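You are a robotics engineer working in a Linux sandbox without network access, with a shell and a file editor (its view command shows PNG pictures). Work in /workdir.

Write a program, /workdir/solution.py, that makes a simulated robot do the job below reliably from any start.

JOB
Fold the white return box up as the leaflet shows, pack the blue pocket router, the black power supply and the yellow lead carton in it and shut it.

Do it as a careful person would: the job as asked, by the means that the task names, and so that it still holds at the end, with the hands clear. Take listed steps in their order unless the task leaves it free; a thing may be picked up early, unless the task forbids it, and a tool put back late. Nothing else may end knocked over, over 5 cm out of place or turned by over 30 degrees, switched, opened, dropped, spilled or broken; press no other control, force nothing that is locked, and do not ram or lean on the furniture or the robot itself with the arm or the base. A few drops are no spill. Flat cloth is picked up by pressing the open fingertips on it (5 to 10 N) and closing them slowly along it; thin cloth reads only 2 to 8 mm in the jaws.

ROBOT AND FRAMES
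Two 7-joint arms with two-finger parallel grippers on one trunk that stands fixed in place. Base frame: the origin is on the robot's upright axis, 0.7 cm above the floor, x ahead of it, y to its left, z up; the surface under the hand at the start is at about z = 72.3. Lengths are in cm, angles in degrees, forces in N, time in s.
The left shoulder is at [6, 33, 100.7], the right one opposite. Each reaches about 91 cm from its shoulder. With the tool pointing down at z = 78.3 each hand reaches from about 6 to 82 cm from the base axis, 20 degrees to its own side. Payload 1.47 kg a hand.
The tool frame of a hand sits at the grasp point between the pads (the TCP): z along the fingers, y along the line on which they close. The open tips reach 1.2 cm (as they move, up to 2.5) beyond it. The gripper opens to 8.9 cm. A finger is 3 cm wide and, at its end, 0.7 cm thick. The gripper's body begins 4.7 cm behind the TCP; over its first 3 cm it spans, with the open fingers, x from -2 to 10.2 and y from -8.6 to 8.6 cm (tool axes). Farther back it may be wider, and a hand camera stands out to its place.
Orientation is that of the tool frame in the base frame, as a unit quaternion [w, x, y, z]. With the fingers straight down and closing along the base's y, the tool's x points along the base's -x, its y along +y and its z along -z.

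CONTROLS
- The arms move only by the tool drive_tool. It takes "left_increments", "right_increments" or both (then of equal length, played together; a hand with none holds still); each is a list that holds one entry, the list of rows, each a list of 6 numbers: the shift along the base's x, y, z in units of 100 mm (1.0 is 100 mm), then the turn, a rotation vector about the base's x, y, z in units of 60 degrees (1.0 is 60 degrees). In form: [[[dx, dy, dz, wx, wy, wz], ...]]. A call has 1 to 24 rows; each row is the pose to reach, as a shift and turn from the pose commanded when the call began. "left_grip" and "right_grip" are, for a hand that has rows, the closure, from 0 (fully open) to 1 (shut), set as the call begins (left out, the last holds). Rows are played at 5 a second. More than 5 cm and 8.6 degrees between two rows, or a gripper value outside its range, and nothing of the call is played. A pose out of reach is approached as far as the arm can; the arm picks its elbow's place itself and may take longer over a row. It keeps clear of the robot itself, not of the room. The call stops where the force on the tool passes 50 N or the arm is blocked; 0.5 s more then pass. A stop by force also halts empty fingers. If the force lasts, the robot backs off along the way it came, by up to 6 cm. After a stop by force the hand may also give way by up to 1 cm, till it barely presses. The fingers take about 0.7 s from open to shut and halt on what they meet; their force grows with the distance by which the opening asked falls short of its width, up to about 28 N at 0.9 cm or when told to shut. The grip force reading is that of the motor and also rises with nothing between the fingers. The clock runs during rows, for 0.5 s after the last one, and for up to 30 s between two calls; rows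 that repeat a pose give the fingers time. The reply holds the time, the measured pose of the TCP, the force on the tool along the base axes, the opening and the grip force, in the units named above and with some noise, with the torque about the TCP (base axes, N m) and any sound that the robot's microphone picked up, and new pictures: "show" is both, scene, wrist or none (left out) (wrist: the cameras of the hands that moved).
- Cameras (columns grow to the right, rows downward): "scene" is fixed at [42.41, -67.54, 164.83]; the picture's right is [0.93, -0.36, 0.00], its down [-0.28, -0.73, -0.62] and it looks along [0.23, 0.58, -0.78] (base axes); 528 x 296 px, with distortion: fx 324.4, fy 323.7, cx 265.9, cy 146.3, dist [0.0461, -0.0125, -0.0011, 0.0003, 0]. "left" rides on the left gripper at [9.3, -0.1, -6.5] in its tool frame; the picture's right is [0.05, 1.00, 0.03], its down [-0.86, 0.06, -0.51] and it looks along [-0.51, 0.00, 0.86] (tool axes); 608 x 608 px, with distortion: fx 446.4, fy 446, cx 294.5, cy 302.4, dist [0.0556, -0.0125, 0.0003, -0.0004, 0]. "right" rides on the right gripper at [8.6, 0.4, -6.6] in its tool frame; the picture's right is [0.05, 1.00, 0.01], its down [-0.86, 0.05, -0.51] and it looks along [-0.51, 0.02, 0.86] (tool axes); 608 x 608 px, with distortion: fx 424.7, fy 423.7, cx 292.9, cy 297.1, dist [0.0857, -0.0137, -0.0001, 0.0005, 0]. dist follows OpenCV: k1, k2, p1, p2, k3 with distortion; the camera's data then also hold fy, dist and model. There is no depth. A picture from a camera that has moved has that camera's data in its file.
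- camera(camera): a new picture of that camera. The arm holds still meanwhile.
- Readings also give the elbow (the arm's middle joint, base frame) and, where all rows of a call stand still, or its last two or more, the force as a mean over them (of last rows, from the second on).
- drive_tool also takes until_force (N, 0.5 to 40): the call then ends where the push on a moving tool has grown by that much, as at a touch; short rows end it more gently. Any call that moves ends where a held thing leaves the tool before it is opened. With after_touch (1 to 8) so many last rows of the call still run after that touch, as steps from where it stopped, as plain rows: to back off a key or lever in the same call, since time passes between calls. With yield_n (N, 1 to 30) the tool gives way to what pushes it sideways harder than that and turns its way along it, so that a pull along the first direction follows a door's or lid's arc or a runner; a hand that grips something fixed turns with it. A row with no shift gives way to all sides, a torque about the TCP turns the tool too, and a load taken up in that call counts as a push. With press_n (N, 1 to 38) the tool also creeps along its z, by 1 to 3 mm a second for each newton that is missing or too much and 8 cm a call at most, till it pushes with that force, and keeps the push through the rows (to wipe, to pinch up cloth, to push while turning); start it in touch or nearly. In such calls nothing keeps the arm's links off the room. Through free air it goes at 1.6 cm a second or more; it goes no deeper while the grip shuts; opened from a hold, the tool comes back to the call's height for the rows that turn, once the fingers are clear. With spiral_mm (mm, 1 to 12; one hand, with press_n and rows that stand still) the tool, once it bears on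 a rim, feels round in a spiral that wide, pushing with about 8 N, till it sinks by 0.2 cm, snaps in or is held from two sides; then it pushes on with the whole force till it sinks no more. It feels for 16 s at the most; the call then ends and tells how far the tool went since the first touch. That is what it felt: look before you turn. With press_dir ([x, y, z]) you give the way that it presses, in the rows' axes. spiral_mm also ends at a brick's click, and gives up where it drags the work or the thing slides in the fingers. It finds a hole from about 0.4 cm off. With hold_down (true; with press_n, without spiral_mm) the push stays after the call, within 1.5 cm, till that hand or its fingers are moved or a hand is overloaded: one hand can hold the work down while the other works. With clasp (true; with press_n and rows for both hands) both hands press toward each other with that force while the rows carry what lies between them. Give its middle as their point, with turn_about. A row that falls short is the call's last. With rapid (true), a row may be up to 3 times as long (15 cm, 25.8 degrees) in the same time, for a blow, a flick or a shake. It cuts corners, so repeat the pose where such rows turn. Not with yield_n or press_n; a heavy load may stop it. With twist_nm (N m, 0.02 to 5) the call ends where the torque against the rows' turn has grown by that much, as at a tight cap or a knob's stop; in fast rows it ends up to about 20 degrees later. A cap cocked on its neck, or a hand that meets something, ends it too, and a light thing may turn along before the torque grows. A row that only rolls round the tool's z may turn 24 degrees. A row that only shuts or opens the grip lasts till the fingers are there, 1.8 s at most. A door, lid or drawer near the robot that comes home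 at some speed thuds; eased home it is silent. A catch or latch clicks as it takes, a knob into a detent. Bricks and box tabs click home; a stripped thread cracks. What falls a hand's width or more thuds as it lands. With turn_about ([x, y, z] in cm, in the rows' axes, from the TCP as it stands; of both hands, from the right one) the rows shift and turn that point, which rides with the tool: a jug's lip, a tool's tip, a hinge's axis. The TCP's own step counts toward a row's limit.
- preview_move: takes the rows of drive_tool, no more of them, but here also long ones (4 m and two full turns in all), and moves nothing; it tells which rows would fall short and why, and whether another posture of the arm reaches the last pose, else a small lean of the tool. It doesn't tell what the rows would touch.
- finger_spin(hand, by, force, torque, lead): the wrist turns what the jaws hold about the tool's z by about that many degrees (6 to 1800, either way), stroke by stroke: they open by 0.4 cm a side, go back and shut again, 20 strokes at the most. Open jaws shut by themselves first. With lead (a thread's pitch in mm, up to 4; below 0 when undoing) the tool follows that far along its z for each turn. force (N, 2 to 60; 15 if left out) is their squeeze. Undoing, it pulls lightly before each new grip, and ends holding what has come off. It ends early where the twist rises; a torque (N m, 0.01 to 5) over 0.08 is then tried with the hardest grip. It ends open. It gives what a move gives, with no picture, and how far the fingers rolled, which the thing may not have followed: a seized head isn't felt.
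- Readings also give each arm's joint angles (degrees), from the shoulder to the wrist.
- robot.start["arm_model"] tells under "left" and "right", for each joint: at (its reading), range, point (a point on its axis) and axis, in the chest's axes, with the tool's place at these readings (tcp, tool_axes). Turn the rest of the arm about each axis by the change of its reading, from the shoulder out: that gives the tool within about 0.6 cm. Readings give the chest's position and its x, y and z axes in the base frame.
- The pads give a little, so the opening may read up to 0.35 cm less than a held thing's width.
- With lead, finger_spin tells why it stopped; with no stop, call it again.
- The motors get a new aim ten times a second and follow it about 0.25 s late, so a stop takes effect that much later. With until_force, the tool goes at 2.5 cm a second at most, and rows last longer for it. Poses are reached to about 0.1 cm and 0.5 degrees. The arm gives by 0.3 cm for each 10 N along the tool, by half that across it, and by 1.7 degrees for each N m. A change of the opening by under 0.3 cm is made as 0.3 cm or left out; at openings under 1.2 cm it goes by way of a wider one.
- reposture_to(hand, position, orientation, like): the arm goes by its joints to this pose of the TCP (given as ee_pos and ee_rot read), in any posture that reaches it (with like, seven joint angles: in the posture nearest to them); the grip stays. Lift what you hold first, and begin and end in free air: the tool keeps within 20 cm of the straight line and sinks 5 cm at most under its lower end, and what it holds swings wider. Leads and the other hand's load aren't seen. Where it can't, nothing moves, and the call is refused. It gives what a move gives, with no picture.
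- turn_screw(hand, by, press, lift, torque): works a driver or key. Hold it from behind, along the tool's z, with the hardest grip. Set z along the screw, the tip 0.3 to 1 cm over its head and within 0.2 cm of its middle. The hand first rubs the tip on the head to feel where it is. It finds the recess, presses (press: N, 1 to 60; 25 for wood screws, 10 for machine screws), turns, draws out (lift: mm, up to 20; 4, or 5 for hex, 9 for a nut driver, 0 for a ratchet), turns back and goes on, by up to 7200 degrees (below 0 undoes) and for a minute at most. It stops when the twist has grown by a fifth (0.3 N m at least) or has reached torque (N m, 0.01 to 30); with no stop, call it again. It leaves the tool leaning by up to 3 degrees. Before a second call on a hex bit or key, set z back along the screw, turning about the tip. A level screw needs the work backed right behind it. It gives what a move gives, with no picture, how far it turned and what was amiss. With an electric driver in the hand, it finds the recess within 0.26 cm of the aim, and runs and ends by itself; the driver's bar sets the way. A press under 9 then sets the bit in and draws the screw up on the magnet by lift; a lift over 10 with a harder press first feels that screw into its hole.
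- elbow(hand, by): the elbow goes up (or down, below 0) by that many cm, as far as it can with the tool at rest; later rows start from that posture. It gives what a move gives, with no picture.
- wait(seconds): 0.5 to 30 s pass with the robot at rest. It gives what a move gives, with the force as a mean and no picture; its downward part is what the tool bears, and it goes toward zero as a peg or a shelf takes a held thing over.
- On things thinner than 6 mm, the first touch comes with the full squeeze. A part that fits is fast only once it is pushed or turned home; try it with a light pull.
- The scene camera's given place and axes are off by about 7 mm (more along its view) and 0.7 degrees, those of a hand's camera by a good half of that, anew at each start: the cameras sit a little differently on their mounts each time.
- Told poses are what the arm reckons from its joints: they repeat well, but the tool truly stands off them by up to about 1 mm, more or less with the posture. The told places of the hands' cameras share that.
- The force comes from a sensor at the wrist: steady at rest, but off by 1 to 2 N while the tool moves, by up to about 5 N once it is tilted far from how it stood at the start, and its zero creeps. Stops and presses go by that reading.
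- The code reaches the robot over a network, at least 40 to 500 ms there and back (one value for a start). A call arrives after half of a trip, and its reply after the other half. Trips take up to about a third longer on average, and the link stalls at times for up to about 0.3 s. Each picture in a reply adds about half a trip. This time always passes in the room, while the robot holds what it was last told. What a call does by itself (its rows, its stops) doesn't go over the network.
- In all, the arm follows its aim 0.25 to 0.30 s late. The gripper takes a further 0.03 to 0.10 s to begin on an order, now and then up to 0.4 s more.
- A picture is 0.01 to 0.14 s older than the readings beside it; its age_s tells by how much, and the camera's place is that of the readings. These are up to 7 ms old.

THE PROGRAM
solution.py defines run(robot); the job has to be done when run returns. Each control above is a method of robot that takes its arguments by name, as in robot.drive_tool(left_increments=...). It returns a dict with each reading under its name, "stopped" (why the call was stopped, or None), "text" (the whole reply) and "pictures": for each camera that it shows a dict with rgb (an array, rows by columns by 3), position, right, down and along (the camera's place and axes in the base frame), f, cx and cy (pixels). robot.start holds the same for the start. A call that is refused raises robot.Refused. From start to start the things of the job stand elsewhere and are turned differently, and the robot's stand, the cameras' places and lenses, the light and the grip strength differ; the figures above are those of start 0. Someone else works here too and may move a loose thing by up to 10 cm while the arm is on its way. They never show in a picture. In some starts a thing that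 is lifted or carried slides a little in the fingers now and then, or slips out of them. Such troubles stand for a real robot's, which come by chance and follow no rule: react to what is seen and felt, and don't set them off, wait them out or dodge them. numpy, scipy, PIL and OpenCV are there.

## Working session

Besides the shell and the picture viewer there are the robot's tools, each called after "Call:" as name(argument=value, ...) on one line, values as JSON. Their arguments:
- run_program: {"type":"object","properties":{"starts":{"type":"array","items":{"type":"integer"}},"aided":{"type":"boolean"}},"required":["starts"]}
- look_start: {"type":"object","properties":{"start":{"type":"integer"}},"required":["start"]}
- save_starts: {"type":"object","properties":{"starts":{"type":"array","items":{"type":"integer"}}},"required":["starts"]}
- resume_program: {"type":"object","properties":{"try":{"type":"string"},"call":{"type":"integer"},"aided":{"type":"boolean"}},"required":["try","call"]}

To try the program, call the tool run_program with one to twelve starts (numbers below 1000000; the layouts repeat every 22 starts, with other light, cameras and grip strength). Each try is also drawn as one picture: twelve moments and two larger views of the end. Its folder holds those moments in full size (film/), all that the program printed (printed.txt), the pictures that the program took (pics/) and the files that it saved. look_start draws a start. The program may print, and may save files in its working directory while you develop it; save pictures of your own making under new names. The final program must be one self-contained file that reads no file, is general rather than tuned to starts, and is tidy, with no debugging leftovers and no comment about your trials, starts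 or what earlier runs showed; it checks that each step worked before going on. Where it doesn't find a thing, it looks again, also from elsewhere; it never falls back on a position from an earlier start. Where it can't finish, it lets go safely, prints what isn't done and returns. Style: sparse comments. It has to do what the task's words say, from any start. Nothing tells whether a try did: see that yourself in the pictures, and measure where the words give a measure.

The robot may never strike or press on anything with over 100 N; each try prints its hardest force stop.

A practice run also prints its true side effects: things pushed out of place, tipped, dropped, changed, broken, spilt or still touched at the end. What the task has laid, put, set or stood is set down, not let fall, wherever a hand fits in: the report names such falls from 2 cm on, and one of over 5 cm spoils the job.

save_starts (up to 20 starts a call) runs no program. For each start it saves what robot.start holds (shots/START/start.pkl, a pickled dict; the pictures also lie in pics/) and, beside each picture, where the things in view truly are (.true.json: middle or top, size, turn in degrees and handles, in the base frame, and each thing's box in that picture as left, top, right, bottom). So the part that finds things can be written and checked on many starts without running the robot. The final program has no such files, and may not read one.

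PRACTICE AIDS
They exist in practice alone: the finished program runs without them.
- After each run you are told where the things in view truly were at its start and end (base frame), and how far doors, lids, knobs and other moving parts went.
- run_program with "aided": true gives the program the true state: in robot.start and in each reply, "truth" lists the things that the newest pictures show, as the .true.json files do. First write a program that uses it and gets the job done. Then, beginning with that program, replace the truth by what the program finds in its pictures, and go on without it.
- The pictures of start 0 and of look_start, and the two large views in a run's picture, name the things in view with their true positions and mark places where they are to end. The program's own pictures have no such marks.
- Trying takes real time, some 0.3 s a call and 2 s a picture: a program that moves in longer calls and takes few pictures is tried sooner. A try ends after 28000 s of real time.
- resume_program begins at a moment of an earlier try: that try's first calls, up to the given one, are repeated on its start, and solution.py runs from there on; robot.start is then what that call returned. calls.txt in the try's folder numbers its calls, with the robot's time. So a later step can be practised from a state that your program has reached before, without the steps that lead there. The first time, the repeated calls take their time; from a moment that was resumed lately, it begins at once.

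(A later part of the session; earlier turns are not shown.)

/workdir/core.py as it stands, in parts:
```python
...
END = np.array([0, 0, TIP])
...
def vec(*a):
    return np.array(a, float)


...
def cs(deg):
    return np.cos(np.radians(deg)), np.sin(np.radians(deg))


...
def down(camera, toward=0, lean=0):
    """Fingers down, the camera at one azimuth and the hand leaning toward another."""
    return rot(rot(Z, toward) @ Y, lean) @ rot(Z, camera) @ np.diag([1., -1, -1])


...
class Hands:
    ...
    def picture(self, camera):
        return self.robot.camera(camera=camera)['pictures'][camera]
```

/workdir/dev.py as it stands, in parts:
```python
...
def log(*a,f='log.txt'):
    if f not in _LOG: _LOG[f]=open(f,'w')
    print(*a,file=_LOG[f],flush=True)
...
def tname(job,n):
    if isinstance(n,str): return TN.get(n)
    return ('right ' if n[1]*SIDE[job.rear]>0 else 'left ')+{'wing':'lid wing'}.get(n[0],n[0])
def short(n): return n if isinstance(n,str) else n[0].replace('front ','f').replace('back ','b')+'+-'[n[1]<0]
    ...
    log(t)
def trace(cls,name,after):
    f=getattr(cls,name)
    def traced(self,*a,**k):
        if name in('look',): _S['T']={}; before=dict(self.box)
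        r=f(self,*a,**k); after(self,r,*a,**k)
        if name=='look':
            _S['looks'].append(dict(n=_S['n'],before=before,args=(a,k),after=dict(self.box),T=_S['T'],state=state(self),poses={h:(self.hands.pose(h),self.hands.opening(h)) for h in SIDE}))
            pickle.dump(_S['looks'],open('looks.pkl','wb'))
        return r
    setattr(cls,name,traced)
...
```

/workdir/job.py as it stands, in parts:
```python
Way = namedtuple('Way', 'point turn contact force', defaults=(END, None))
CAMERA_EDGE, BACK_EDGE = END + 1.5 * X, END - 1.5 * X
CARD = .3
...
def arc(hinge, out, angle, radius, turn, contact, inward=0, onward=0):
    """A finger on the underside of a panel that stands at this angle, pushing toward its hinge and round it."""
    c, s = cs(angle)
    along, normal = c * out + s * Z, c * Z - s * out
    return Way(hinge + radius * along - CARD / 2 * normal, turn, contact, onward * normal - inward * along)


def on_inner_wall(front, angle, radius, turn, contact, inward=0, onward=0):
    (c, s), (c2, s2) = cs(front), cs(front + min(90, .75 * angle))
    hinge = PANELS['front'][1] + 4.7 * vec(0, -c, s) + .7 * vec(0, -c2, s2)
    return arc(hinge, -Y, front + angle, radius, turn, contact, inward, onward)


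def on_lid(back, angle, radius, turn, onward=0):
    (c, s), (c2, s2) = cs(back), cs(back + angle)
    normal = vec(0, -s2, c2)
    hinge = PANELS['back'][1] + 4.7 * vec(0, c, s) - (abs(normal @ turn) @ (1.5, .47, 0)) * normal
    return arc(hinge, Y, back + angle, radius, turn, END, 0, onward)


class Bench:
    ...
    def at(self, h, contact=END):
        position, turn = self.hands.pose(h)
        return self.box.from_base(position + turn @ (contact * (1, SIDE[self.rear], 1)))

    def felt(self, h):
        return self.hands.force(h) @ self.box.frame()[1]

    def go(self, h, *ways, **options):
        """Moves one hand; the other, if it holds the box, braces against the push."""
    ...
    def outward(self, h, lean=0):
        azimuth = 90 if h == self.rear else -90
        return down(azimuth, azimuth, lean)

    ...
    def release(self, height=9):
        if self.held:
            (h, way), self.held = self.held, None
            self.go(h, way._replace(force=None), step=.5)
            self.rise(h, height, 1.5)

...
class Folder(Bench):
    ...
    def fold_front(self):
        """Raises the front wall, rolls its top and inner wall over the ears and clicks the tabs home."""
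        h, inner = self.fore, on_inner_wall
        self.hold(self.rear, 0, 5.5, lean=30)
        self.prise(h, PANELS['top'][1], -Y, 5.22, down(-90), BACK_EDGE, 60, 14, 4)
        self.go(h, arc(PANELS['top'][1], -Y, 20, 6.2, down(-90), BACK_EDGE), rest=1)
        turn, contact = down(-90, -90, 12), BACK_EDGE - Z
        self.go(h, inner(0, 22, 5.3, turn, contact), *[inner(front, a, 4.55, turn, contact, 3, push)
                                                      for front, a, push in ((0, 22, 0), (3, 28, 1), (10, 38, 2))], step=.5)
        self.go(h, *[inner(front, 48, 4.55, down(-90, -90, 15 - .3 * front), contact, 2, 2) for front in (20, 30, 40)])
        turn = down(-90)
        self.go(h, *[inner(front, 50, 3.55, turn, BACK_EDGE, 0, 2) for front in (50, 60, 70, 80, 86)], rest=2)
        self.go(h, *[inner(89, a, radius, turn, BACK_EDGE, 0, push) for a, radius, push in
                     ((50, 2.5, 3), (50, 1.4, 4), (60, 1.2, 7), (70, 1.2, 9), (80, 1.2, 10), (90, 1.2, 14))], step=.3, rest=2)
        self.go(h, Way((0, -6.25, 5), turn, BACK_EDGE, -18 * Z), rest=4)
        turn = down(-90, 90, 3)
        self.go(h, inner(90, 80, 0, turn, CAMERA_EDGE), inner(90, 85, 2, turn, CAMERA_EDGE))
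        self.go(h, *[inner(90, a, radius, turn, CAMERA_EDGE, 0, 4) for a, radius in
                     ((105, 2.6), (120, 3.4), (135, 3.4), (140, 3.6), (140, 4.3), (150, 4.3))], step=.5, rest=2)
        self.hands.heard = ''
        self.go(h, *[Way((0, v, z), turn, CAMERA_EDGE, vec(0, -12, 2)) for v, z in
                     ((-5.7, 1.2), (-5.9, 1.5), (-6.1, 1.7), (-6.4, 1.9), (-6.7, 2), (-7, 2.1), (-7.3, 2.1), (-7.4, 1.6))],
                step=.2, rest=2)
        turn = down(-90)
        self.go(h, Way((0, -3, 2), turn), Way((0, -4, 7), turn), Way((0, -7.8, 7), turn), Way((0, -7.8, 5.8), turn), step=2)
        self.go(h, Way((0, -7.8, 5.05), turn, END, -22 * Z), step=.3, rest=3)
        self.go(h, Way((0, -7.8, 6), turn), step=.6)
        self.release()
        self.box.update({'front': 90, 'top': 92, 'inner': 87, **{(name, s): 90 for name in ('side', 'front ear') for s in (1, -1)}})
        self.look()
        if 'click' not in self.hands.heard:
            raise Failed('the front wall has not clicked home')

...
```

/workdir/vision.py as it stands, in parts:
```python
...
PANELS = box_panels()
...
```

Call:
run_program(starts=[7], aided=true)

```text
start 7: the program ran to its end; ended at 466 s after 192 calls; force stops 0; side effects: none; picture: runs/043_start7/film.png
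truly, at the start (base frame, cm): white return box middle [55.1, -11.3, 72.9], turned 3.0 degrees; blue pocket router middle [51.0, -36.8, 73.8], turned 72.0 degrees; white return box inside top [55.1, -11.1, 73.1], turned 3.0 degrees; black power supply middle [58.2, 32.3, 73.9], turned -36.0 degrees; yellow lead carton middle [66.0, -35.7, 73.9], turned 14.0 degrees; white return box left lid wing middle [42.6, 8.9, 72.9], turned to 0.0 degrees (shut 90.0, open 0.0); white return box lid middle [54.1, 9.2, 72.9], turned to 0.0 degrees (shut 90.0, open 0.0); white return box left back ear middle [42.1, -1.5, 72.9], turned to 0.0 degrees (shut 90.0, open 0.0); white return box back wall middle [54.6, -0.8, 72.9], turned to -0.0 degrees (shut 90.0, open 0.0); white return box lid flap middle [53.6, 18.7, 72.9], turned to 0.0 degrees (shut 90.0, open 0.0); white return box left side middle [42.6, -12.0, 72.9], turned to 0.0 degrees (shut 90.0, open 0.0); white return box right lid wing middle [65.6, 10.1, 72.9], turned to 0.0 degrees (shut 90.0, open 0.0); white return box right back ear middle [67.1, -0.2, 72.9], turned to 0.0 degrees (shut 90.0, open 0.0); white return box left front ear middle [43.2, -22.7, 72.9], turned to -0.0 degrees (shut 90.0, open 0.0); white return box inner wall middle [55.9, -27.1, 72.9], turned to 0.0 degrees (shut 90.0, open 0.0); white return box wall top middle [55.8, -24.5, 72.9], turned to -0.0 degrees (shut 90.0, open 0.0)
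truly, at the end (base frame, cm): white return box middle [51.7, -9.3, 73.0], turned 2.0 degrees; blue pocket router middle [49.4, -38.5, 73.8], turned 72.0 degrees; white return box inside top [51.7, -9.1, 73.1], turned 2.0 degrees; black power supply middle [60.0, 33.2, 73.9], turned -36.0 degrees; yellow lead carton middle [66.0, -35.7, 73.9], turned 14.0 degrees; white return box inner wall middle [52.0, -19.9, 78.6], turned to 30.5 degrees (shut 90.0, open 0.0); white return box wall top middle [52.1, -21.0, 76.3], turned to 49.8 degrees (shut 90.0, open 0.0); white return box front wall middle [52.0, -19.2, 74.5], turned to 39.7 degrees (shut 90.0, open 0.0); white return box left front ear middle [44.6, -17.7, 75.4], turned to 83.9 degrees (shut 90.0, open 0.0); white return box right front ear middle [59.3, -17.1, 75.4], turned to 83.8 degrees (shut 90.0, open 0.0); white return box lid flap middle [50.6, 20.8, 72.9], turned to 0.0 degrees (shut 90.0, open 0.0); white return box lid middle [51.0, 11.2, 72.9], turned to 0.0 degrees (shut 90.0, open 0.0); white return box left side middle [41.4, -9.6, 75.3], turned to 87.9 degrees (shut 90.0, open 0.0); white return box right side middle [61.9, -8.9, 75.3], turned to 87.8 degrees (shut 90.0, open 0.0); white return box right lid wing middle [62.4, 11.9, 73.0], turned to 0.0 degrees (shut 90.0, open 0.0); white return box left lid wing middle [39.4, 11.2, 73.0], turned to 0.0 degrees (shut 90.0, open 0.0)
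truly, parts that move: white return box left lid wing turns from 90 (shut) to 0 (open) degrees: 0 at the start, 0 to 0 on the way, 0 at the end; white return box lid turns from 90 (shut) to 0 (open) degrees: 0 at the start, 0 to 0 on the way, 0 at the end; white return box left back ear turns from 90 (shut) to 0 (open) degrees: 0 at the start, -28.8 to 156.7 on the way, 82.7 at the end; white return box back wall turns from 90 (shut) to 0 (open) degrees: -0 at the start, -0 to -0 on the way, -0 at the end; white return box lid flap turns from 90 (shut) to 0 (open) degrees: 0 at the start, 0 to 0 on the way, 0 at the end; white return box left side turns from 90 (shut) to 0 (open) degrees: 0 at the start, 0 to 146.9 on the way, 87.9 at the end; white return box right lid wing turns from 90 (shut) to 0 (open) degrees: 0 at the start, 0 to 0 on the way, 0 at the end; white return box right back ear turns from 90 (shut) to 0 (open) degrees: 0 at the start, -28.3 to 160.2 on the way, 93.7 at the end
```

```bash
cd /workdir && ./L; ./L 043 calls.log | grep -v "rise\|look" | sed -n '1,45p' | cut -c1-150; ./L 043 calls.log | tail -28
```

```text
## runs/043_start7 192 466.0 s camera
17 survey t39 q0.00 (55.1,-11.3,93.0) err[-. .06 .07]0.04
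edge [39.8 . 72.82] 1.8
 25 blue True [50.94 -36.73] 163 [8.56 5.79] err[-.06 .07] 1
 25 black True [57.71 31.65] 54 [5.28 3.71] err[-.49 -.65] 0
 25 yello True [66.02 -35.64] 105 [8.99 4.48] err[.02 .06] 1
 28 blue True [50.7 -36.75] 162 [8.25 6.1] err[-.3 .05] -0
45 lay_out t88 q0.92 (55.1,-11.3,92.9) err[. .05 -.03]0.03
54 lay_out t103 q0.93 (51.7,-9.2,92.0) err[. .03 -.03]-.02
 57 black True [57.92 31.44] 54 [5.34 4.26] err[-.28 -.86] 0
74 lay_out t138 q0.92 (51.7,-9.2,92.1) err[.01 .06 -.03]0.00
94 fold_side t201 q0.92 (51.7,-9.2,91.9) err[-. .04 -.03]-.05 side+ 87/88 fear+ -13/-13 bear+ -14
109 fold_side t253 q0.90 (51.7,-9.2,92.1) err[.01 .04 -.03]-.00 side- 87/88 fear- -13/-14 bear- -14
119 fold_ear t279 q0.86 (51.7,-9.3,91.9) err[.06 -.02 .07]0.01 side+ 84/84 fear+ 82/83 bear+ -13/-13 bear- -14/-14
127 fold_ear t298 q0.84 (51.7,-9.2,92.0) err[.03 -. .07]-.01 side- 84/85 fear- 82/84
139 fold_ear t329 q0.92 (51.7,-9.2,92.1) err[.02 .06 .07]0.00 bear+ 72/85
148 fold_ear t352 q0.94 (51.7,-9.2,92.1) err[.02 .06 .07]0.00 bear+ 95/94
159 fold_ear t389 q0.86 (51.7,-9.2,92.1) err[.01 .06 .07]0.00 side+ 81/82 bear- 84/83
165 fold_ears t397 q0.85 (51.7,-9.2,92.0) err[-.02 .01 -.03]0.05
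192 fold_front t465 q0.65 (51.7,-9.2,92.0) err[-.01 .03 -.03]-.04 front 90/40 top 92/50 inner 87/30 side+ 87/88 fear+ 95/84 side- 87/88 fear- 95/84
Traceback (most recent call last):
 File "solution.py", line 1267, in run
 else: _run(Spy(robot))
 ~~~~^^^^^^^^^^^^
 File "solution.py", line 1184, in run
 job.fold_front()
 ~~~~~~~~~~~~~~^^
 File "solution.py", line 890, in fold_front
 raise Failed(the front wall has not clicked home)
<run_path>.Failed: the front wall has not clicked home

## runs/043_start7 192 466.0 s camera
1 elbow_up:178 
2 elbow_up:178 
3 survey:672 
6 survey:678 
9 survey:678 
12 survey:685 F[-1.14 -12. 17.61][.1 -.3 .5] B[.96 27.95 17.59][-.4 -.1 -.3] 
13 feel_height:704 F[-.05 -6.02 2.14][.1 .1 -.4] 
14 feel_height:705 F[-.06 -6.02 -.06][-.2 . .2] {stopped: stopped in row 16 (right hand): the force on the tool changed by as much as was asked; the c
15 feel_height:708 F[-.04 -6.02 .55][-.1 -.1 -.1] 
16 feel_height:710 F[-.02 -6.02 -.08][.5 -.2 7.4] 
20 overview:1002 F[.08 -18.75 32.82][.4 -.1 -.] g1.00 w0.0 14.9 B[3.1 41.16 32.89][-.1 .2 -.2] g1.00 w0.0 17.6 
23 overview:1002 F[-10.53 -30.19 32.82][.1 -.4 -.3] g1.00 w0.0 14.8 B[-6.28 53.65 32.88][-.7 .4 -.3] g1.00 w0.0 16.8 
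26 travel:1051 B[-6.71 45.68 25.6][-.2 .1 -.1] 
27 travel:1053 F[-5.45 -25.19 10.48][.6 .1 -.5] g0.00 w8.89 .0 
29 pick:1110 F[-5.77 -25.22 3.41][.3 -. -.1] g0.07 w8.27 .1 
30 pick:1111 F[-5.74 -25.21 .24][.1 -.1 -.3] g-1.00 w8.27 .0 
31 squeeze:1091 F[-5.75 -25.2 .25][.4 . .] g0.26 w6.6 .1 
32 squeeze:1091 F[-5.75 -25.2 .25][.4 . .] g0.30 w6.27 .1 
33 squeeze:1091 F[-5.75 -25.2 .25][.4 -. .] g0.34 w5.87 .1 
34 squeeze:1091 F[-5.74 -25.2 .26][.4 -. .1] g0.38 w5.83 4.4 
35 squeeze:1091 F[-5.74 -25.19 .26][.4 . .4] g0.42 w5.83 20.1 
36 put:1120 F[-7.51 -26.78 3.47][.1 -. -.7] g-1.00 w5.83 20.2 
37 put:1121 F[-7.44 -26.84 1.01][.3 .1 -.7] g-1.00 w5.83 20.3 
38 put:1122 F[-7.48 -26.8 .28][.4 .1 -.4] g-1.00 w5.83 20.3 {stopped: stopped in row 9 (right hand): the force on the tool changed by as much as was a
39 put:1124 F[-7.48 -26.8 .28][.3 . -.] g0.23 w6.89 .1 
41 clear_table:1149 F[-7.47 -26.84 8.][.4 -. -.2] g1.00 w0.0 15.5 B[-6.76 45.69 25.6][.2 -.1 -.1] g1.00 w0.0 17.2 
46 drag:747 F[. -13.58 1.4][.4 .2 -.1] B[-.15 27.48 1.43][.1 -.1 -.2] 
47 drag:748 F[-.1 -13.6 .36][-1.6 .3 8.8] B[-.27 27.59 .36][-2.4 .8 9.1] 
48 drag:749 F[-4.08 -11.14 .38][3.4 -2.6 8.6] B[-3.44 29.97 .37][2.8 -1.9 7.9] 
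49 drag:751 F[-4.15 -11.24 2.36][.4 .1 -.3] B[-3.42 29.94 2.39][.1 -.1 -.3] 
55 travel:1051 F[-6.52 -24.56 25.52][.5 .1 .1] 
56 travel:1053 B[7.46 40.67 10.57][.4 .1 -.6] g0.00 w8.89 .1 
58 pick:1110 B[7.66 40.39 3.69][.2 .2 -.4] g0.27 w6.49 .1 
59 pick:1111 B[7.64 40.39 .51][.1 -.1 -.1] g-1.00 w6.49 .1 
60 squeeze:1091 B[7.63 40.39 .51][.1 -.1 -.2] g0.46 w4.75 .1 
61 squeeze:1091 B[7.63 40.39 .51][.1 -.1 -.2] g0.50 w4.36 .0 
62 squeeze:1091 B[7.63 40.4 .51][.1 -. -.2] g0.54 w4.07 .0 
63 squeeze:1091 B[7.63 40.39 .51][. -. -.2] g0.58 w3.72 1.3 
64 squeeze:1091 B[7.63 40.39 .52][.1 -.1 -.1] g0.62 w3.72 19.4 
65 put:1120 B[9.24 41.47 3.85][.2 .1 -.7] g-1.00 w3.72 19.8 
66 put:1121 B[9.29 41.46 1.33][-.2 . -.9] g-1.00 w3.72 19.3 
67 put:1122 B[9.27 41.42 .54][.2 .2 -.1] g-1.00 w3.72 19.6 {stopped: stopped in row 10 (left hand): the force on the tool changed by as much as was as
68 put:1124 B[9.26 41.41 .54][.1 . -.3] g0.47 w4.73 .1 
70 clear_table:1149 F[-6.55 -24.62 25.54][.5 .1 -.2] g1.00 w0.0 15.3 B[9.27 41.44 7.98][-.1 . -.7] g1.00 w0.0 17.1 
161 rise:621 F[-.09 -3.69 9.04][-.2 -.4 .8] 
162 rise:621 F[-.08 -3.75 11.02][-.4 .1 .5] 
163 look:649 F[-.07 -12.02 17.02][-.2 -.6 .6] B[.09 26.98 17.02][-.4 -.1 .3] 
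166 hold:629 B[.05 4.21 2.][.1 -.2 .1] 
167 hold:632 B[.09 4.17 .96][-1.3 .7 33.2] 
168 catch_edge:759 F[-.18 -20.46 1.01][.2 -. -.2] B[.08 4.17 .96][.2 -.7 32.4] 
169 catch_edge:762 F[-.09 -20.37 -.02][-2.5 .3 4.4] B[.08 4.17 .96][.4 -.9 32.1] 
170 catch_edge:770 F[-.13 -19.63 -.01][-.2 -5.8 2.6] 
171 catch_edge:774 F[-.11 -19.63 -.02][-1.5 -6.5 8.9] B[.09 4.17 .95][-.9 3.6 32.6] 
172 prise:781 F[-.13 -16.91 4.47][.6 -8.3 8.6] B[.09 4.17 .95][-1.7 7.7 33.8] 
173 prise:783 F[-.1 -18.83 4.][-.2 -.4 .4] B[.09 4.18 .95][1. -1.5 31.5] 
174 fold_front:864 F[-.14 -20.26 2.13][-.4 . .5] B[.09 4.18 .95][.8 -1.2 32.2] 
175 fold_front:866 F[-.09 -17.54 3.38][-.3 -1.2 -.5] B[.08 4.18 .95][-.3 1.9 32.9] 
176 fold_front:868 F[-.16 -13.72 7.22][-1.1 -3.2 1.2] B[.07 4.18 .96][-.5 .8 32.2] 
177 fold_front:870 F[-.12 -7.11 8.07][.6 -1.1 2.2] B[.07 4.19 .96][-.8 1.1 32.9] 
178 fold_front:871 F[-.1 -7.79 5.34][.3 .8 16.4] B[.08 4.19 .96][-.8 .1 32.5] 
179 fold_front:873 F[-.08 -7.65 5.23][-1.2 .1 24.] B[.08 4.18 .95][.9 -1. 31.2] 
180 fold_front:875 F[-.19 -4.13 5.39][-1. -.9 2.1] B[.08 4.18 .95][1. -1.2 31.3] 
181 fold_front:876 F[-.02 -3.7 1.21][.1 2.6 3.5] B[.07 4.19 .96][-.3 -2.5 31.6] 
182 fold_front:879 F[-.07 -5.09 2.17][-5.2 19.7 10.4] B[.08 4.16 .96][-.5 -8. 31.6] 
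183 fold_front:883 F[-.05 -7.71 5.84][-.3 -.1 .9] B[.08 4.16 .96][.3 -1.5 31.8] 
184 fold_front:884 F[-.64 -8.02 3.75][-.2 -.2 .5] B[.08 4.16 .96][.2 -1.4 32.] 
185 fold_front:885 F[-.07 -7.78 6.][-.5 -.4 .7] B[.08 4.16 .96][.3 -1.7 31.9] 
186 release:639 B[.08 4.15 1.01][. .2 .7] 
187 rise:621 B[.09 4.17 9.01][.1 .1 .2] 
188 rise:621 B[.09 4.22 11.01][-.2 .2 .2] 
189 rise:621 F[-.06 -7.79 10.94][-.3 -.5 .3] 
190 look:649 F[-.06 -12.03 16.96][-.3 -.3 .6] B[.05 27.01 17.04][-.4 1.1 .5] 
```

```bash
cd /workdir && sed -n '/^def roll/,/^def run/p' runs/021_start7/solution.py | grep -v "^$" | sed -n '1,3p;10,30p'; for r in 022 023 024; do echo $r; cat runs/$r*/log.txt | sed "s/'//g; s/array//g; s/  */ /g; s/ (.*//; s/\(left\|right\) [a-z ]*: [0-9]*,\?//g" | cut -c1-110 | paste - - | head -14; done
```

```text
def roll(a1,phi,r,R,pt,N=0,T=0):
    c,s=cs(a1+min(90,phi*.75)); c1,s1=cs(a1); H=V(0,-8.15-4.7*c1-.7*c,.15+4.7*s1+.7*s)
    return arc(H,(0,-1,0),a1+phi,r,R,pt,N,T)
def front(w,F):
    front_up(w,F)
    R=ori(-90,-90,12); p2=V(-1.5,0,TIP-1)
    w.go(F,roll(0,22,5.3,R,p2),roll(0,22,4.55,R,p2,3),roll(3,28,4.55,R,p2,3,1),roll(10,38,4.55,R,p2,3,2),step=.5)
    w.go(F,*[roll(a,48,4.55,ori(-90,-90,12-(a-10)*.3),p2,2,2) for a in (20,30,40)])
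    R=ori(-90); pt=V(-1.5,0,TIP)
    w.go(F,*[roll(a,50,3.55,R,pt,0,2) for a in (50,60,70,80,86)],rest=2); w.st(F); w.look('90',F)
    for ph in ([(86,65),(86,75)],[(86,85),(86,95)]):
        w.go(F,*[roll(a,p,3.7,R,pt,0,3) for a,p in ph],rest=2); w.st(F); w.look(ph[-1],F)
    R=ori(-90,90,4); pt=V(1.5,0,TIP)
    for ph in ([(88,105),(90,120)],[(90,135),(90,150)],[(90,160),(90,170)],[(90,180)],[(90,186)]):
        w.go(F,*[roll(a,p,3.4 if p>110 else 2.6,R,pt,0,4) for a,p in ph],rest=2,step=1); w.st(F); w.look(ph[-1],F)
    w.go(F,((0,-3,2),R),((0,-4,10),R)); w.look('free',F)
def run(robot):
022
 [-0.09 -8.17 6.45] [ 0.7 -1.12 4.41] 0.0 t 183.6	==
 [-0.04 -7.95 6.13] [-2.55 -3.29 14.93] 0.0 t 186.0	==
 [-0.04 -7.67 5.16] [ 1.07 1.44 13.01] 0.0 t 188.4	==
 [-0.04 -7.61 5.05] [ 0.13 0.32 20.07] 0.0 t 190.4	== top {front wall: 91, inner wall: 7,     wall top: 83}
 [ 0.02 -3.1 3.22] [0.28 0.02 5.77] 0.0 t 194.3	==
 [ 0.03 -4.11 1.93] [0.18 3.08 4.55] 0.0 t 196.6	==
 [ 0.01 -4.64 1.68] [-0.6 10.45 4.56] 0.0 t 198.8	==
 [ 0. -4.8 1.7] [-0.16 14.77 3.89] 0.0 t 200.8	==
 [ 0. -4.98 1.78] [-0.42 16.8 5.08] 0.0 t 202.8	==
== free {front wall: 52, inner wall: 34,     wall top: 56}	
023
== {front wall: 90, inner wall: 60,      wall top: 98}	front wall
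wall top	inner wall
left front ear	 [ 0.02 -4.87 1.73] [ 1.29 15.65 2.05] 0.0 t 201.2
== {front wall: 89, inner wall: 62, wall top: 97}	 [-0.03 -5.09 1.91] [ 0.87 16.93 2.44] 0.0 t 203.2
== {inner wall: 63}	 [-0.02 -5.26 2.05] [ 1.17 17.79 2.14] 0.0 t 205.5
== {wall top: 96}	 [-0.04 -5.42 2.18] [ 0.44 19.61 3.98] 0.0 t 207.4
== {inner wall: 64}	 [-0.05 -5.6 2.24] [-0.48 21.36 6.23] 0.0 t 209.6
== {inner wall: 65, wall top: 95}	 [-0.03 -5.65 2.23] [-5.42 19.23 17.02] 0.0 t 211.9
== {}	 [ 0.21 -5.46 1.81] [-4.63 20.37 19.8 ] 0.0 t 214.3
== {inner wall: 66}	== {wall top: 94}
front wall	wall top
inner wall	left front ear
== free {front wall: 52, inner wall: 37,    wall top: 56}	
024
 [ 0.12 -4.51 1.17] [0.75 7.36 8.28] 0.0 t 200.8	== {front wall: 89, inner wall: 61,       wall top: 98}
 [ 0.11 -4.55 1.11] [-0.87 13.93 8.52] 0.0 t 203.2	== {inner wall: 62}
 [ 0.11 -4.61 1.14] [-0.39 17.55 6.15] 0.0 t 205.5	== {inner wall: 63, wall top: 96}
 ! {stopped: stopped in row 3	 [ 0.17 -4.75 1.15] [-0.63 18.13 6.65] 0.0 t 207.3
== {inner wall: 56}	 [ 0.2 -5.84 1.1 ] [-0.29 1.99 0.57] 0.0 t 210.0
== {inner wall: 57}	 [ 0.22 -6.07 1.14] [0.34 2.52 0.75] 0.0 t 212.2
== {}	 [ 0.15 -6.39 1.1 ] [0.54 2.45 0.26] 0.0 t 214.2
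== {inner wall: 58}	 [ 0.17 -6.54 1.03] [0.15 3.02 0.41] 0.0 t 216.2
== {inner wall: 59}	 [ 0.1 -6.67 0.82] [1.79 3.46 2.8 ] 0.0 t 218.5
== {inner wall: 62, wall top: 97}	== free {front wall: 52, inner wall: 35,     wall top: 57}
== {}	
```

```bash
cd /workdir && python3 - <<'E'
s=open('job.py').read()
a=s.index("        self.go(h, *[inner(89, a, radius"); b=s.index("        self.box.update({'front': 90")
s=s[:a]+'''        self.go(h, *[inner(86, a, 3.7, turn, BACK_EDGE, 0, 3) for a in (65, 75, 85, 95)], step=.5, rest=1)
        peek(self)
        turn = down(-90, 90, 4)
        self.go(h, *[inner(90, a, 3.4 if a > 110 else 2.6, turn, CAMERA_EDGE, 0, 4) for a in (105, 120, 135, 150, 160, 170, 180)],
                step=.5, rest=2)
        peek(self)
        stop = Way(vec(5.5, -7.3, CARD), turn, CAMERA_EDGE, vec(0, -5, -12))
        self.go(h, stop._replace(force=-6 * Y), stop, step=.3, rest=2)
        peek(self)
        self.release()
        peek(self)
        self.hands.heard = ''
        turn = down(90)
        self.go(self.rear, Way((-7, 4, 9), self.outward(self.rear, 15)), Way((-7, -7.6, 9), turn), Way((-7, -7.6, 6.2), turn), step=2)
        for f in (5,12,20,28,35):
            self.go(self.rear, Way((-7, -7.6, 5.1), turn, END, -f * Z), step=.3, rest=3)
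            peek(self)
        self.go(h, Way((5.5, -5, 1.5), down(-90)), Way((5.5, -5, 9), down(-90)), step=1.5)
        self.go(self.rear, Way((-7, -7.6, 9), turn), Way((-7, 10, 12), turn), step=1.5)
'''+s[b:]
s=s.replace('''        h, inner = self.fore, on_inner_wall
''','''        def inner(front, angle, radius, turn, contact, inward=0, onward=0):
            (c, s), (c2, s2) = cs(front), cs(front + min(90, .75 * angle))
            hinge = PANELS['front'][1] + vec(5.5, -4.7 * c - .7 * c2, 4.7 * s + .7 * s2)
            return arc(hinge, -Y, front + angle, radius, turn, contact, inward, onward)

        h = self.fore
''')
a=s.index("def on_inner_wall"); b=s.index("def on_lid"); s=s[:a]+s[b:]
s=s.replace("self.go(h, arc(PANELS['top'][1], -Y, 20, 6.2, down(-90), BACK_EDGE), rest=1)","self.go(h, *[arc(PANELS['top'][1] + u * X, -Y, 20, 6.2, down(-90), BACK_EDGE) for u in (0, 5.5)], rest=1)")
open('job.py','w').write(s)
s=open('dev.py').read()
s=s.replace("def trace(","""def peek(job,tag='',cam=None):
    _S['T']={}; job.hands.picture(cam or job.fore); T=_S['T']; old=_S.setdefault('pk',{}); t=f"{_S['n']} {tag} "+' '.join(f"{job.at(h)}{np.round(job.felt(h))}" for h in (job.fore,job.rear))
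    for n in PANELS:
        v=T.get(tname(job,n),{}).get('now')
        if v is not None and abs(v-old.get(n,job.box[n]))>1.5: old[n]=v; t+=f" {short(n)} {v:.0f}"
    log(t)
def trace(""",1)
open('dev.py','w').write(s)
E
./B 043 165 'job.fold_front()
job.raise_back()
job.fold_lid_edges()
job.pack_all()
job.shut_lid()'
```

```text
(no output)
```

Call:
resume_program(try="043_start7", call=165, aided=true)

```text
start 7: the program ran to its end; ended at 451 s after 23 calls; force stops 0; side effects: return box is still touched; return box inner is still touched; picture: runs/044_start7/film.png
truly, at the start (base frame, cm): white return box middle [55.1, -11.3, 72.9], turned 3.0 degrees; blue pocket router middle [51.0, -36.8, 73.8], turned 72.0 degrees; white return box inside top [55.1, -11.1, 73.1], turned 3.0 degrees; black power supply middle [58.2, 32.3, 73.9], turned -36.0 degrees; yellow lead carton middle [66.0, -35.7, 73.9], turned 14.0 degrees; white return box left lid wing middle [42.6, 8.9, 72.9], turned to 0.0 degrees (shut 90.0, open 0.0); white return box lid middle [54.1, 9.2, 72.9], turned to 0.0 degrees (shut 90.0, open 0.0); white return box left back ear middle [42.1, -1.5, 72.9], turned to 0.0 degrees (shut 90.0, open 0.0); white return box back wall middle [54.6, -0.8, 72.9], turned to -0.0 degrees (shut 90.0, open 0.0); white return box lid flap middle [53.6, 18.7, 72.9], turned to 0.0 degrees (shut 90.0, open 0.0); white return box left side middle [42.6, -12.0, 72.9], turned to 0.0 degrees (shut 90.0, open 0.0); white return box right lid wing middle [65.6, 10.1, 72.9], turned to 0.0 degrees (shut 90.0, open 0.0); white return box right back ear middle [67.1, -0.2, 72.9], turned to 0.0 degrees (shut 90.0, open 0.0); white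 return box left front ear middle [43.2, -22.7, 72.9], turned to -0.0 degrees (shut 90.0, open 0.0); white return box inner wall middle [55.9, -27.1, 72.9], turned to 0.0 degrees (shut 90.0, open 0.0); white return box wall top middle [55.8, -24.5, 72.9], turned to -0.0 degrees (shut 90.0, open 0.0)
truly, at the end (base frame, cm): white return box middle [51.7, -10.3, 72.9], turned 0.0 degrees; blue pocket router middle [49.4, -38.5, 73.8], turned 72.0 degrees; white return box inside top [51.7, -10.1, 73.1], turned 0.0 degrees; black power supply middle [60.0, 33.2, 73.9], turned -36.0 degrees; yellow lead carton middle [66.0, -35.7, 73.9], turned 14.0 degrees; white return box right front ear middle [59.0, -18.1, 75.3], turned to 89.5 degrees (shut 90.0, open 0.0); white return box inner wall middle [51.7, -17.1, 75.5], turned to 67.4 degrees (shut 90.0, open 0.0); white return box right side middle [61.8, -10.2, 75.3], turned to 89.6 degrees (shut 90.0, open 0.0); white return box front wall middle [51.7, -18.5, 75.3], turned to 88.7 degrees (shut 90.0, open 0.0); white return box wall top middle [51.7, -18.2, 77.6], turned to 92.7 degrees (shut 90.0, open 0.0); white return box left side middle [41.5, -10.4, 75.3], turned to 89.6 degrees (shut 90.0, open 0.0); white return box left back ear middle [44.1, -2.2, 75.3], turned to 82.6 degrees (shut 90.0, open 0.0); white return box right back ear middle [59.2, -2.6, 75.3], turned to 93.6 degrees (shut 90.0, open 0.0); white return box back wall middle [51.6, 0.2, 72.9], turned to 0.0 degrees (shut 90.0, open 0.0); white return box left lid wing middle [40.0, 10.4, 73.0], turned to 0.0 degrees (shut 90.0, open 0.0); white return box lid middle [51.5, 10.2, 73.0], turned to -0.0 degrees (shut 90.0, open 0.0)
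truly, parts that move: white return box left lid wing turns from 90 (shut) to 0 (open) degrees: 0 at the start, 0 to 0 on the way, 0 at the end; white return box lid turns from 90 (shut) to 0 (open) degrees: 0 at the start, 0 to 0 on the way, -0 at the end; white return box left back ear turns from 90 (shut) to 0 (open) degrees: 0 at the start, -28.8 to 156.7 on the way, 82.6 at the end; white return box back wall turns from 90 (shut) to 0 (open) degrees: -0 at the start, -0 to -0 on the way, 0 at the end; white return box lid flap turns from 90 (shut) to 0 (open) degrees: 0 at the start, 0 to 0 on the way, 0 at the end; white return box left side turns from 90 (shut) to 0 (open) degrees: 0 at the start, 0 to 146.9 on the way, 89.6 at the end; white return box right lid wing turns from 90 (shut) to 0 (open) degrees: 0 at the start, 0 to 0 on the way, 0 at the end; white return box right back ear turns from 90 (shut) to 0 (open) degrees: 0 at the start, -28.3 to 160.2 on the way, 93.6 at the end
```

```bash
cd /workdir && ./L
```

```text
## runs/044_start7 188 451.2 s drive_tool
180 [5.35 -5.59 5.31][-1. -. 6.] [.09 4.19 .95][-1. 1. 33.] front 91 top 60 inner 28 side+ 84 fear+ 98 fear- 98
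182 [5.27 -4.81 1.41][. 13. 2.] [.08 4.17 .95][. -2. 32.] front 89 top 94 inner 66 side+ 90 fear+ 90 side- 90 fear- 90
184 [5.53 -4.59 .65][. 17. 19.] [.08 4.14 .95][2. -4. 32.]
187 [5.39 -5.55 .31][-2. 7. 16.] [-.01 4.28 9.08][-. . .] top 93 inner 68
 ! 188 fold_front:883 B[-6.99 1.56 9.01][.1 .8 .2] {left hand out of reach, approached as far as the arm can: row 6 (row 6: the arm would meet the other arm; short by .9 cm and 1.0 degrees)}
BLOB))
 ~~~~~~~^^^^^^^^^^^^^^^^^^^^^^^^^^
 File "solution.py", line 1280, in resumed
 job.fold_front()
 ~~~~~~~~~~~~~~^^
 File "solution.py", line 883, in fold_front
 self.go(self.rear, Way((-7, 4, 9), self.outward(self.rear, 15)), Way((-7, -7.6, 9), turn), Way((-7, -7.6, 6.2), turn), step=2)
 ~~~~~~~^^^^^^^^^^^^^^^^^^^^^^^^^^^^^^^^^^^^^^^^^^^^^^^^^^^^^^^^^^^^^^^^^^^^^^^^^^^^^^^^^^^^^^^^^^^^^^^^^^^^^^^^^^^^^^^^^^^^^^^
 File "solution.py", line 605, in go
 return self.hands.move(goals, **options)
 ~~~~~~~~~~~~~~~^^^^^^^^^^^^^^^^^^
 File "solution.py", line 161, in move
 raise Failed(trouble)
<run_path>.Failed: a pose was out of reach
```

```bash
cd /workdir && python3 - <<'E'
s=open('job.py').read()
a=s.index("        self.go(h, *[inner(86, a, 3.7"); b=s.index("        self.box.update({'front': 90")
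s=s[:a]+'''        self.go(h, *[inner(86, a, 3.7, turn, BACK_EDGE, 0, 3) for a in (65, 75, 85, 95)], step=.5, rest=1)
        peek(self)
        turn = down(-90, 90, 1)
        self.go(h, *[inner(90, a, radius, turn, CAMERA_EDGE, 0, 4) for a, radius in ((105, 2.6), (120, 3.4), (135, 3.6), (145, 3.8), (153, 4.2))],
                step=.5, rest=2)
        peek(self)
        self.hands.heard = ''
        for push in (12, 16, 20, 24):
            self.go(h, Way((0, -5.4, .9), turn, CAMERA_EDGE), Way((0, -5.4, .36), turn, CAMERA_EDGE, -4 * Y), step=.3, rest=2)
            peek(self, push)
            for z in (.36, .42, .5, .58, .66, .8, 1., 1.2):
                v = self.at(h, CAMERA_EDGE)[1]
                self.go(h, Way((0, v - .1, z), turn, CAMERA_EDGE, push * vec(0, -1, .35)), step=.3, rest=2)
                peek(self)
                if v < -7.1:
                    break
            if v < -7.1:
                break
        turn = down(-90)
        self.go(h, Way((0, -3, 2), turn), Way((0, -4, 7), turn), Way((0, -7.8, 7), turn), Way((0, -7.8, 5.8), turn), step=2)
        peek(self)
        self.go(h, Way((0, -7.8, 5.05), turn, END, -22 * Z), step=.3, rest=3)
        self.go(h, Way((0, -7.8, 6), turn), step=.6)
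        self.release()
'''+s[b:]
s=s.replace("vec(5.5, -4.7","vec(0, -4.7")
s=s.replace("self.go(h, *[arc(PANELS['top'][1] + u * X, -Y, 20, 6.2, down(-90), BACK_EDGE) for u in (0, 5.5)], rest=1)","self.go(h, arc(PANELS['top'][1], -Y, 20, 6.2, down(-90), BACK_EDGE), rest=1)")
open('job.py','w').write(s)
E
./B 043 165 'job.fold_front()
job.raise_back()
job.fold_lid_edges()
job.pack_all()
job.shut_lid()'
```

```text
(no output)
```

Call:
resume_program(try="043_start7", call=165, aided=true)

```text
start 7: the program ran to its end; ended at 473 s after 40 calls; force stops 0; side effects: none; picture: runs/045_start7/film.png
truly, at the start (base frame, cm): white return box middle [55.1, -11.3, 72.9], turned 3.0 degrees; blue pocket router middle [51.0, -36.8, 73.8], turned 72.0 degrees; white return box inside top [55.1, -11.1, 73.1], turned 3.0 degrees; black power supply middle [58.2, 32.3, 73.9], turned -36.0 degrees; yellow lead carton middle [66.0, -35.7, 73.9], turned 14.0 degrees; white return box left lid wing middle [42.6, 8.9, 72.9], turned to 0.0 degrees (shut 90.0, open 0.0); white return box lid middle [54.1, 9.2, 72.9], turned to 0.0 degrees (shut 90.0, open 0.0); white return box left back ear middle [42.1, -1.5, 72.9], turned to 0.0 degrees (shut 90.0, open 0.0); white return box back wall middle [54.6, -0.8, 72.9], turned to -0.0 degrees (shut 90.0, open 0.0); white return box lid flap middle [53.6, 18.7, 72.9], turned to 0.0 degrees (shut 90.0, open 0.0); white return box left side middle [42.6, -12.0, 72.9], turned to 0.0 degrees (shut 90.0, open 0.0); white return box right lid wing middle [65.6, 10.1, 72.9], turned to 0.0 degrees (shut 90.0, open 0.0); white return box right back ear middle [67.1, -0.2, 72.9], turned to 0.0 degrees (shut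 90.0, open 0.0); white return box left front ear middle [43.2, -22.7, 72.9], turned to -0.0 degrees (shut 90.0, open 0.0); white return box inner wall middle [55.9, -27.1, 72.9], turned to 0.0 degrees (shut 90.0, open 0.0); white return box wall top middle [55.8, -24.5, 72.9], turned to -0.0 degrees (shut 90.0, open 0.0)
truly, at the end (base frame, cm): white return box middle [51.7, -9.2, 73.0], turned 2.0 degrees; blue pocket router middle [49.4, -38.5, 73.8], turned 72.0 degrees; white return box inside top [51.6, -9.1, 73.1], turned 2.0 degrees; black power supply middle [60.0, 33.2, 73.9], turned -36.0 degrees; yellow lead carton middle [66.0, -35.7, 73.9], turned 14.0 degrees; white return box inner wall middle [52.0, -18.6, 78.2], turned to 72.2 degrees (shut 90.0, open 0.0); white return box wall top middle [52.0, -20.6, 76.8], turned to 30.8 degrees (shut 90.0, open 0.0); white return box front wall middle [52.0, -19.0, 74.7], turned to 48.2 degrees (shut 90.0, open 0.0); white return box right front ear middle [59.2, -17.1, 75.4], turned to 85.3 degrees (shut 90.0, open 0.0); white return box left front ear middle [44.6, -17.5, 75.4], turned to 85.4 degrees (shut 90.0, open 0.0); white return box lid flap middle [50.6, 20.8, 73.0], turned to 0.0 degrees (shut 90.0, open 0.0); white return box lid middle [51.0, 11.3, 73.0], turned to -0.1 degrees (shut 90.0, open 0.0); white return box right side middle [61.9, -8.9, 75.3], turned to 88.0 degrees (shut 90.0, open 0.0); white return box left side middle [41.4, -9.6, 75.3], turned to 88.1 degrees (shut 90.0, open 0.0); white return box right lid wing middle [62.5, 12.0, 73.0], turned to 0.0 degrees (shut 90.0, open 0.0); white return box left lid wing middle [39.5, 11.2, 73.0], turned to 0.0 degrees (shut 90.0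, open 0.0)
truly, parts that move: white return box left lid wing turns from 90 (shut) to 0 (open) degrees: 0 at the start, 0 to 0 on the way, 0 at the end; white return box lid turns from 90 (shut) to 0 (open) degrees: 0 at the start, -0.1 to 0 on the way, -0.1 at the end; white return box left back ear turns from 90 (shut) to 0 (open) degrees: 0 at the start, 0 to 82.7 on the way, 82.7 at the end; white return box back wall turns from 90 (shut) to 0 (open) degrees: -0 at the start, -0 to 0.1 on the way, 0.1 at the end; white return box lid flap turns from 90 (shut) to 0 (open) degrees: 0 at the start, 0 to 0 on the way, 0 at the end; white return box left side turns from 90 (shut) to 0 (open) degrees: 0 at the start, 0 to 90.4 on the way, 88.1 at the end; white return box right lid wing turns from 90 (shut) to 0 (open) degrees: 0 at the start, 0 to 0 on the way, 0 at the end; white return box right back ear turns from 90 (shut) to 0 (open) degrees: 0 at the start, 0 to 93.7 on the way, 93.7 at the end
```

```bash
cd /workdir && ./L
```

```text
## runs/045_start7 205 473.0 s camera
180 [-.13 -5.57 5.44][-2. -. 9.] [.06 4.16 .97][1. -2. 32.] front 91 top 43 inner 47 fear+ 95 fear- 94
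182 [-.17 -3.85 1.12][. 5. 4.] [.07 4.16 .97][-1. -2. 34.] front 89 top 45 inner 103 side+ 86 fear+ 89 side- 86 fear- 89
184 12 [-.14 -3.99 .33][-1. 3. 2.] [.07 4.15 .97][-1. -3. 34.] top 44 inner 107
186 [-.18 -4.44 .31][-1. 9. -3.] [.07 4.16 .97][. -9. 32.] inner 114
188 [-.13 -5.05 .4][-. 6. -2.] [.08 4.16 .97][. -9. 32.] front 90 inner 122
190 [-.17 -5.54 .38][1. 8. -5.] [.07 4.19 .97][. -8. 32.] top 50 inner 124 side+ 88 side- 88
192 [-.2 -5.91 .45][1. 9. -5.] [.05 4.2 .97][. -8. 32.] top 56
194 [-.24 -5.97 .57][1. 13. -5.] [.05 4.2 .97][. -9. 32.] inner 121
196 [-.01 -7.79 5.84][-1. -. 1.] [.06 4.18 .96][-2. -1. 33.] front 49 top 32 inner 81 fear+ 85 fear- 85
205 fold_front t472 q0.62 (51.7,-9.2,92.0) front 89/48 top 92/31 inner 87/72 side+ 87/88 fear+ 90/85 bear+ 95 side- 87/88 fear- 90/85 bear- 84
Traceback (most recent call last):
 File "solution.py", line 1279, in run
 if BLOB in globals(): resumed(restore(Spy(robot),BLOB))
 ~~~~~~~^^^^^^^^^^^^^^^^^^^^^^^^^^
 File "solution.py", line 1285, in resumed
 job.fold_front()
 ~~~~~~~~~~~~~~^^
 File "solution.py", line 897, in fold_front
 raise Failed(the front wall has not clicked home)
<run_path>.Failed: the front wall has not clicked home
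```

```bash
cd /workdir && python3 - <<'E'
s=open('job.py').read()
s=s.replace('''        self.go(h, *[inner(86, a, 3.7, turn, BACK_EDGE, 0, 3) for a in (65, 75, 85, 95)], step=.5, rest=1)
        peek(self)
        turn = down(-90, 90, 1)
''','''        self.go(h, *[inner(89, a, radius, turn, BACK_EDGE, 0, push) for a, radius, push in
                     ((50, 2.5, 3), (50, 1.4, 4), (60, 1.2, 7), (70, 1.2, 9), (80, 1.2, 10), (90, 1.2, 10))], step=.3, rest=2)
        peek(self)
        turn = down(-90, 90, 1)
        self.go(h, inner(90, 80, 0, turn, CAMERA_EDGE), inner(90, 85, 2, turn, CAMERA_EDGE))
        peek(self)
''')
open('job.py','w').write(s)
E
./B 043 165 'job.fold_front()
job.raise_back()
job.fold_lid_edges()
job.pack_all()
job.shut_lid()'
```

```text
(no output)
```

Call:
resume_program(try="043_start7", call=165, aided=true)

```text
start 7: the program ran to its end; ended at 473 s after 38 calls; force stops 0; side effects: none; picture: runs/046_start7/film.png
truly, at the start (base frame, cm): white return box middle [55.1, -11.3, 72.9], turned 3.0 degrees; blue pocket router middle [51.0, -36.8, 73.8], turned 72.0 degrees; white return box inside top [55.1, -11.1, 73.1], turned 3.0 degrees; black power supply middle [58.2, 32.3, 73.9], turned -36.0 degrees; yellow lead carton middle [66.0, -35.7, 73.9], turned 14.0 degrees; white return box left lid wing middle [42.6, 8.9, 72.9], turned to 0.0 degrees (shut 90.0, open 0.0); white return box lid middle [54.1, 9.2, 72.9], turned to 0.0 degrees (shut 90.0, open 0.0); white return box left back ear middle [42.1, -1.5, 72.9], turned to 0.0 degrees (shut 90.0, open 0.0); white return box back wall middle [54.6, -0.8, 72.9], turned to -0.0 degrees (shut 90.0, open 0.0); white return box lid flap middle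 [53.6, 18.7, 72.9], turned to 0.0 degrees (shut 90.0, open 0.0); white return box left side middle [42.6, -12.0, 72.9], turned to 0.0 degrees (shut 90.0, open 0.0); white return box right lid wing middle [65.6, 10.1, 72.9], turned to 0.0 degrees (shut 90.0, open 0.0); white return box right back ear middle [67.1, -0.2, 72.9], turned to 0.0 degrees (shut 90.0, open 0.0); white return box left front ear middle [43.2, -22.7, 72.9], turned to -0.0 degrees (shut 90.0, open 0.0); white return box inner wall middle [55.9, -27.1, 72.9], turned to 0.0 degrees (shut 90.0, open 0.0); white return box wall top middle [55.8, -24.5, 72.9], turned to -0.0 degrees (shut 90.0, open 0.0)
truly, at the end (base frame, cm): white return box middle [51.7, -9.2, 73.0], turned 2.0 degrees; blue pocket router middle [49.4, -38.5, 73.8], turned 72.0 degrees; white return box inside top [51.7, -9.1, 73.1], turned 2.0 degrees; black power supply middle [60.0, 33.2, 73.9], turned -36.0 degrees; yellow lead carton middle [66.0, -35.7, 73.9], turned 14.0 degrees; white return box inner wall middle [52.0, -18.7, 78.2], turned to 64.7 degrees (shut 90.0, open 0.0); white return box wall top middle [52.0, -20.6, 76.7], turned to 38.4 degrees (shut 90.0, open 0.0); white return box front wall middle [52.0, -19.0, 74.7], turned to 46.8 degrees (shut 90.0, open 0.0); white return box left front ear middle [44.6, -17.5, 75.4], turned to 85.2 degrees (shut 90.0, open 0.0); white return box right front ear middle [59.3, -17.1, 75.4], turned to 85.1 degrees (shut 90.0, open 0.0); white return box lid flap middle [50.6, 20.8, 73.0], turned to 0.0 degrees (shut 90.0, open 0.0); white return box lid middle [51.0, 11.3, 73.0], turned to -0.0 degrees (shut 90.0, open 0.0); white return box left side middle [41.4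, -9.6, 75.3], turned to 88.1 degrees (shut 90.0, open 0.0); white return box right side middle [61.9, -8.9, 75.3], turned to 88.0 degrees (shut 90.0, open 0.0); white return box right lid wing middle [62.4, 12.0, 73.0], turned to 0.0 degrees (shut 90.0, open 0.0); white return box left lid wing middle [39.4, 11.2, 73.0], turned to 0.0 degrees (shut 90.0, open 0.0)
truly, parts that move: white return box left lid wing turns from 90 (shut) to 0 (open) degrees: 0 at the start, 0 to 0 on the way, 0 at the end; white return box lid turns from 90 (shut) to 0 (open) degrees: 0 at the start, 0 to 0 on the way, -0 at the end; white return box left back ear turns from 90 (shut) to 0 (open) degrees: 0 at the start, 0 to 82.7 on the way, 82.7 at the end; white return box back wall turns from 90 (shut) to 0 (open) degrees: -0 at the start, -0 to -0 on the way, 0 at the end; white return box lid flap turns from 90 (shut) to 0 (open) degrees: 0 at the start, 0 to 0 on the way, 0 at the end; white return box left side turns from 90 (shut) to 0 (open) degrees: 0 at the start, 0 to 90.5 on the way, 88.1 at the end; white return box right lid wing turns from 90 (shut) to 0 (open) degrees: 0 at the start, 0 to 0 on the way, 0 at the end; white return box right back ear turns from 90 (shut) to 0 (open) degrees: 0 at the start, 0 to 93.7 on the way, 93.7 at the end
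```

```bash
cd /workdir && ./L
```

```text
## runs/046_start7 203 472.4 s camera
180 [-.1 -7.74 5.38][1. 1. 12.] [.06 4.15 .97][-1. . 33.] front 89 top 54 inner 36 fear+ 95 fear- 94
182 [-.09 -4.17 5.56][. -2. 3.] [.06 4.16 .97][-. -1. 33.] front 91 inner 32 side+ 83 fear+ 97 fear- 98
184 [-.17 -3.97 1.07][. 3. 3.] [.07 4.15 .97][-1. -3. 34.] front 88 top 68 inner 85 side+ 87 fear+ 89 side- 87 fear- 89
186 12 [-.1 -4.14 .36][-. 3. 2.] [.08 4.15 .97][-1. -3. 34.] inner 88
188 [-.07 -5.01 .39][-1. 5. -1.] [.06 4.16 .98][. -9. 32.] inner 101
190 [-.07 -5.96 .41][-. 4. -1.] [.06 4.18 .95][-. -8. 32.] front 90 inner 112
192 [-.1 -5.97 .45][1. 15. -5.] [.06 4.18 .95][-. -8. 32.]
194 [.03 -7.73 5.88][-. -. 1.] [.08 4.17 .93][1. -2. 32.] front 47 top 41 inner 72 fear+ 85 fear- 85
203 fold_front t472 q0.61 (51.7,-9.2,92.0) front 90/47 top 92/38 inner 87/65 side+ 87/88 fear+ 90/85 bear+ 94 side- 87/88 fear- 90/85 bear- 84
Traceback (most recent call last):
 File "solution.py", line 1282, in run
 if BLOB in globals(): resumed(restore(Spy(robot),BLOB))
 ~~~~~~~^^^^^^^^^^^^^^^^^^^^^^^^^^
 File "solution.py", line 1288, in resumed
 job.fold_front()
 ~~~~~~~~~~~~~~^^
 File "solution.py", line 900, in fold_front
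 raise Failed(the front wall has not clicked home)
<run_path>.Failed: the front wall has not clicked home
```

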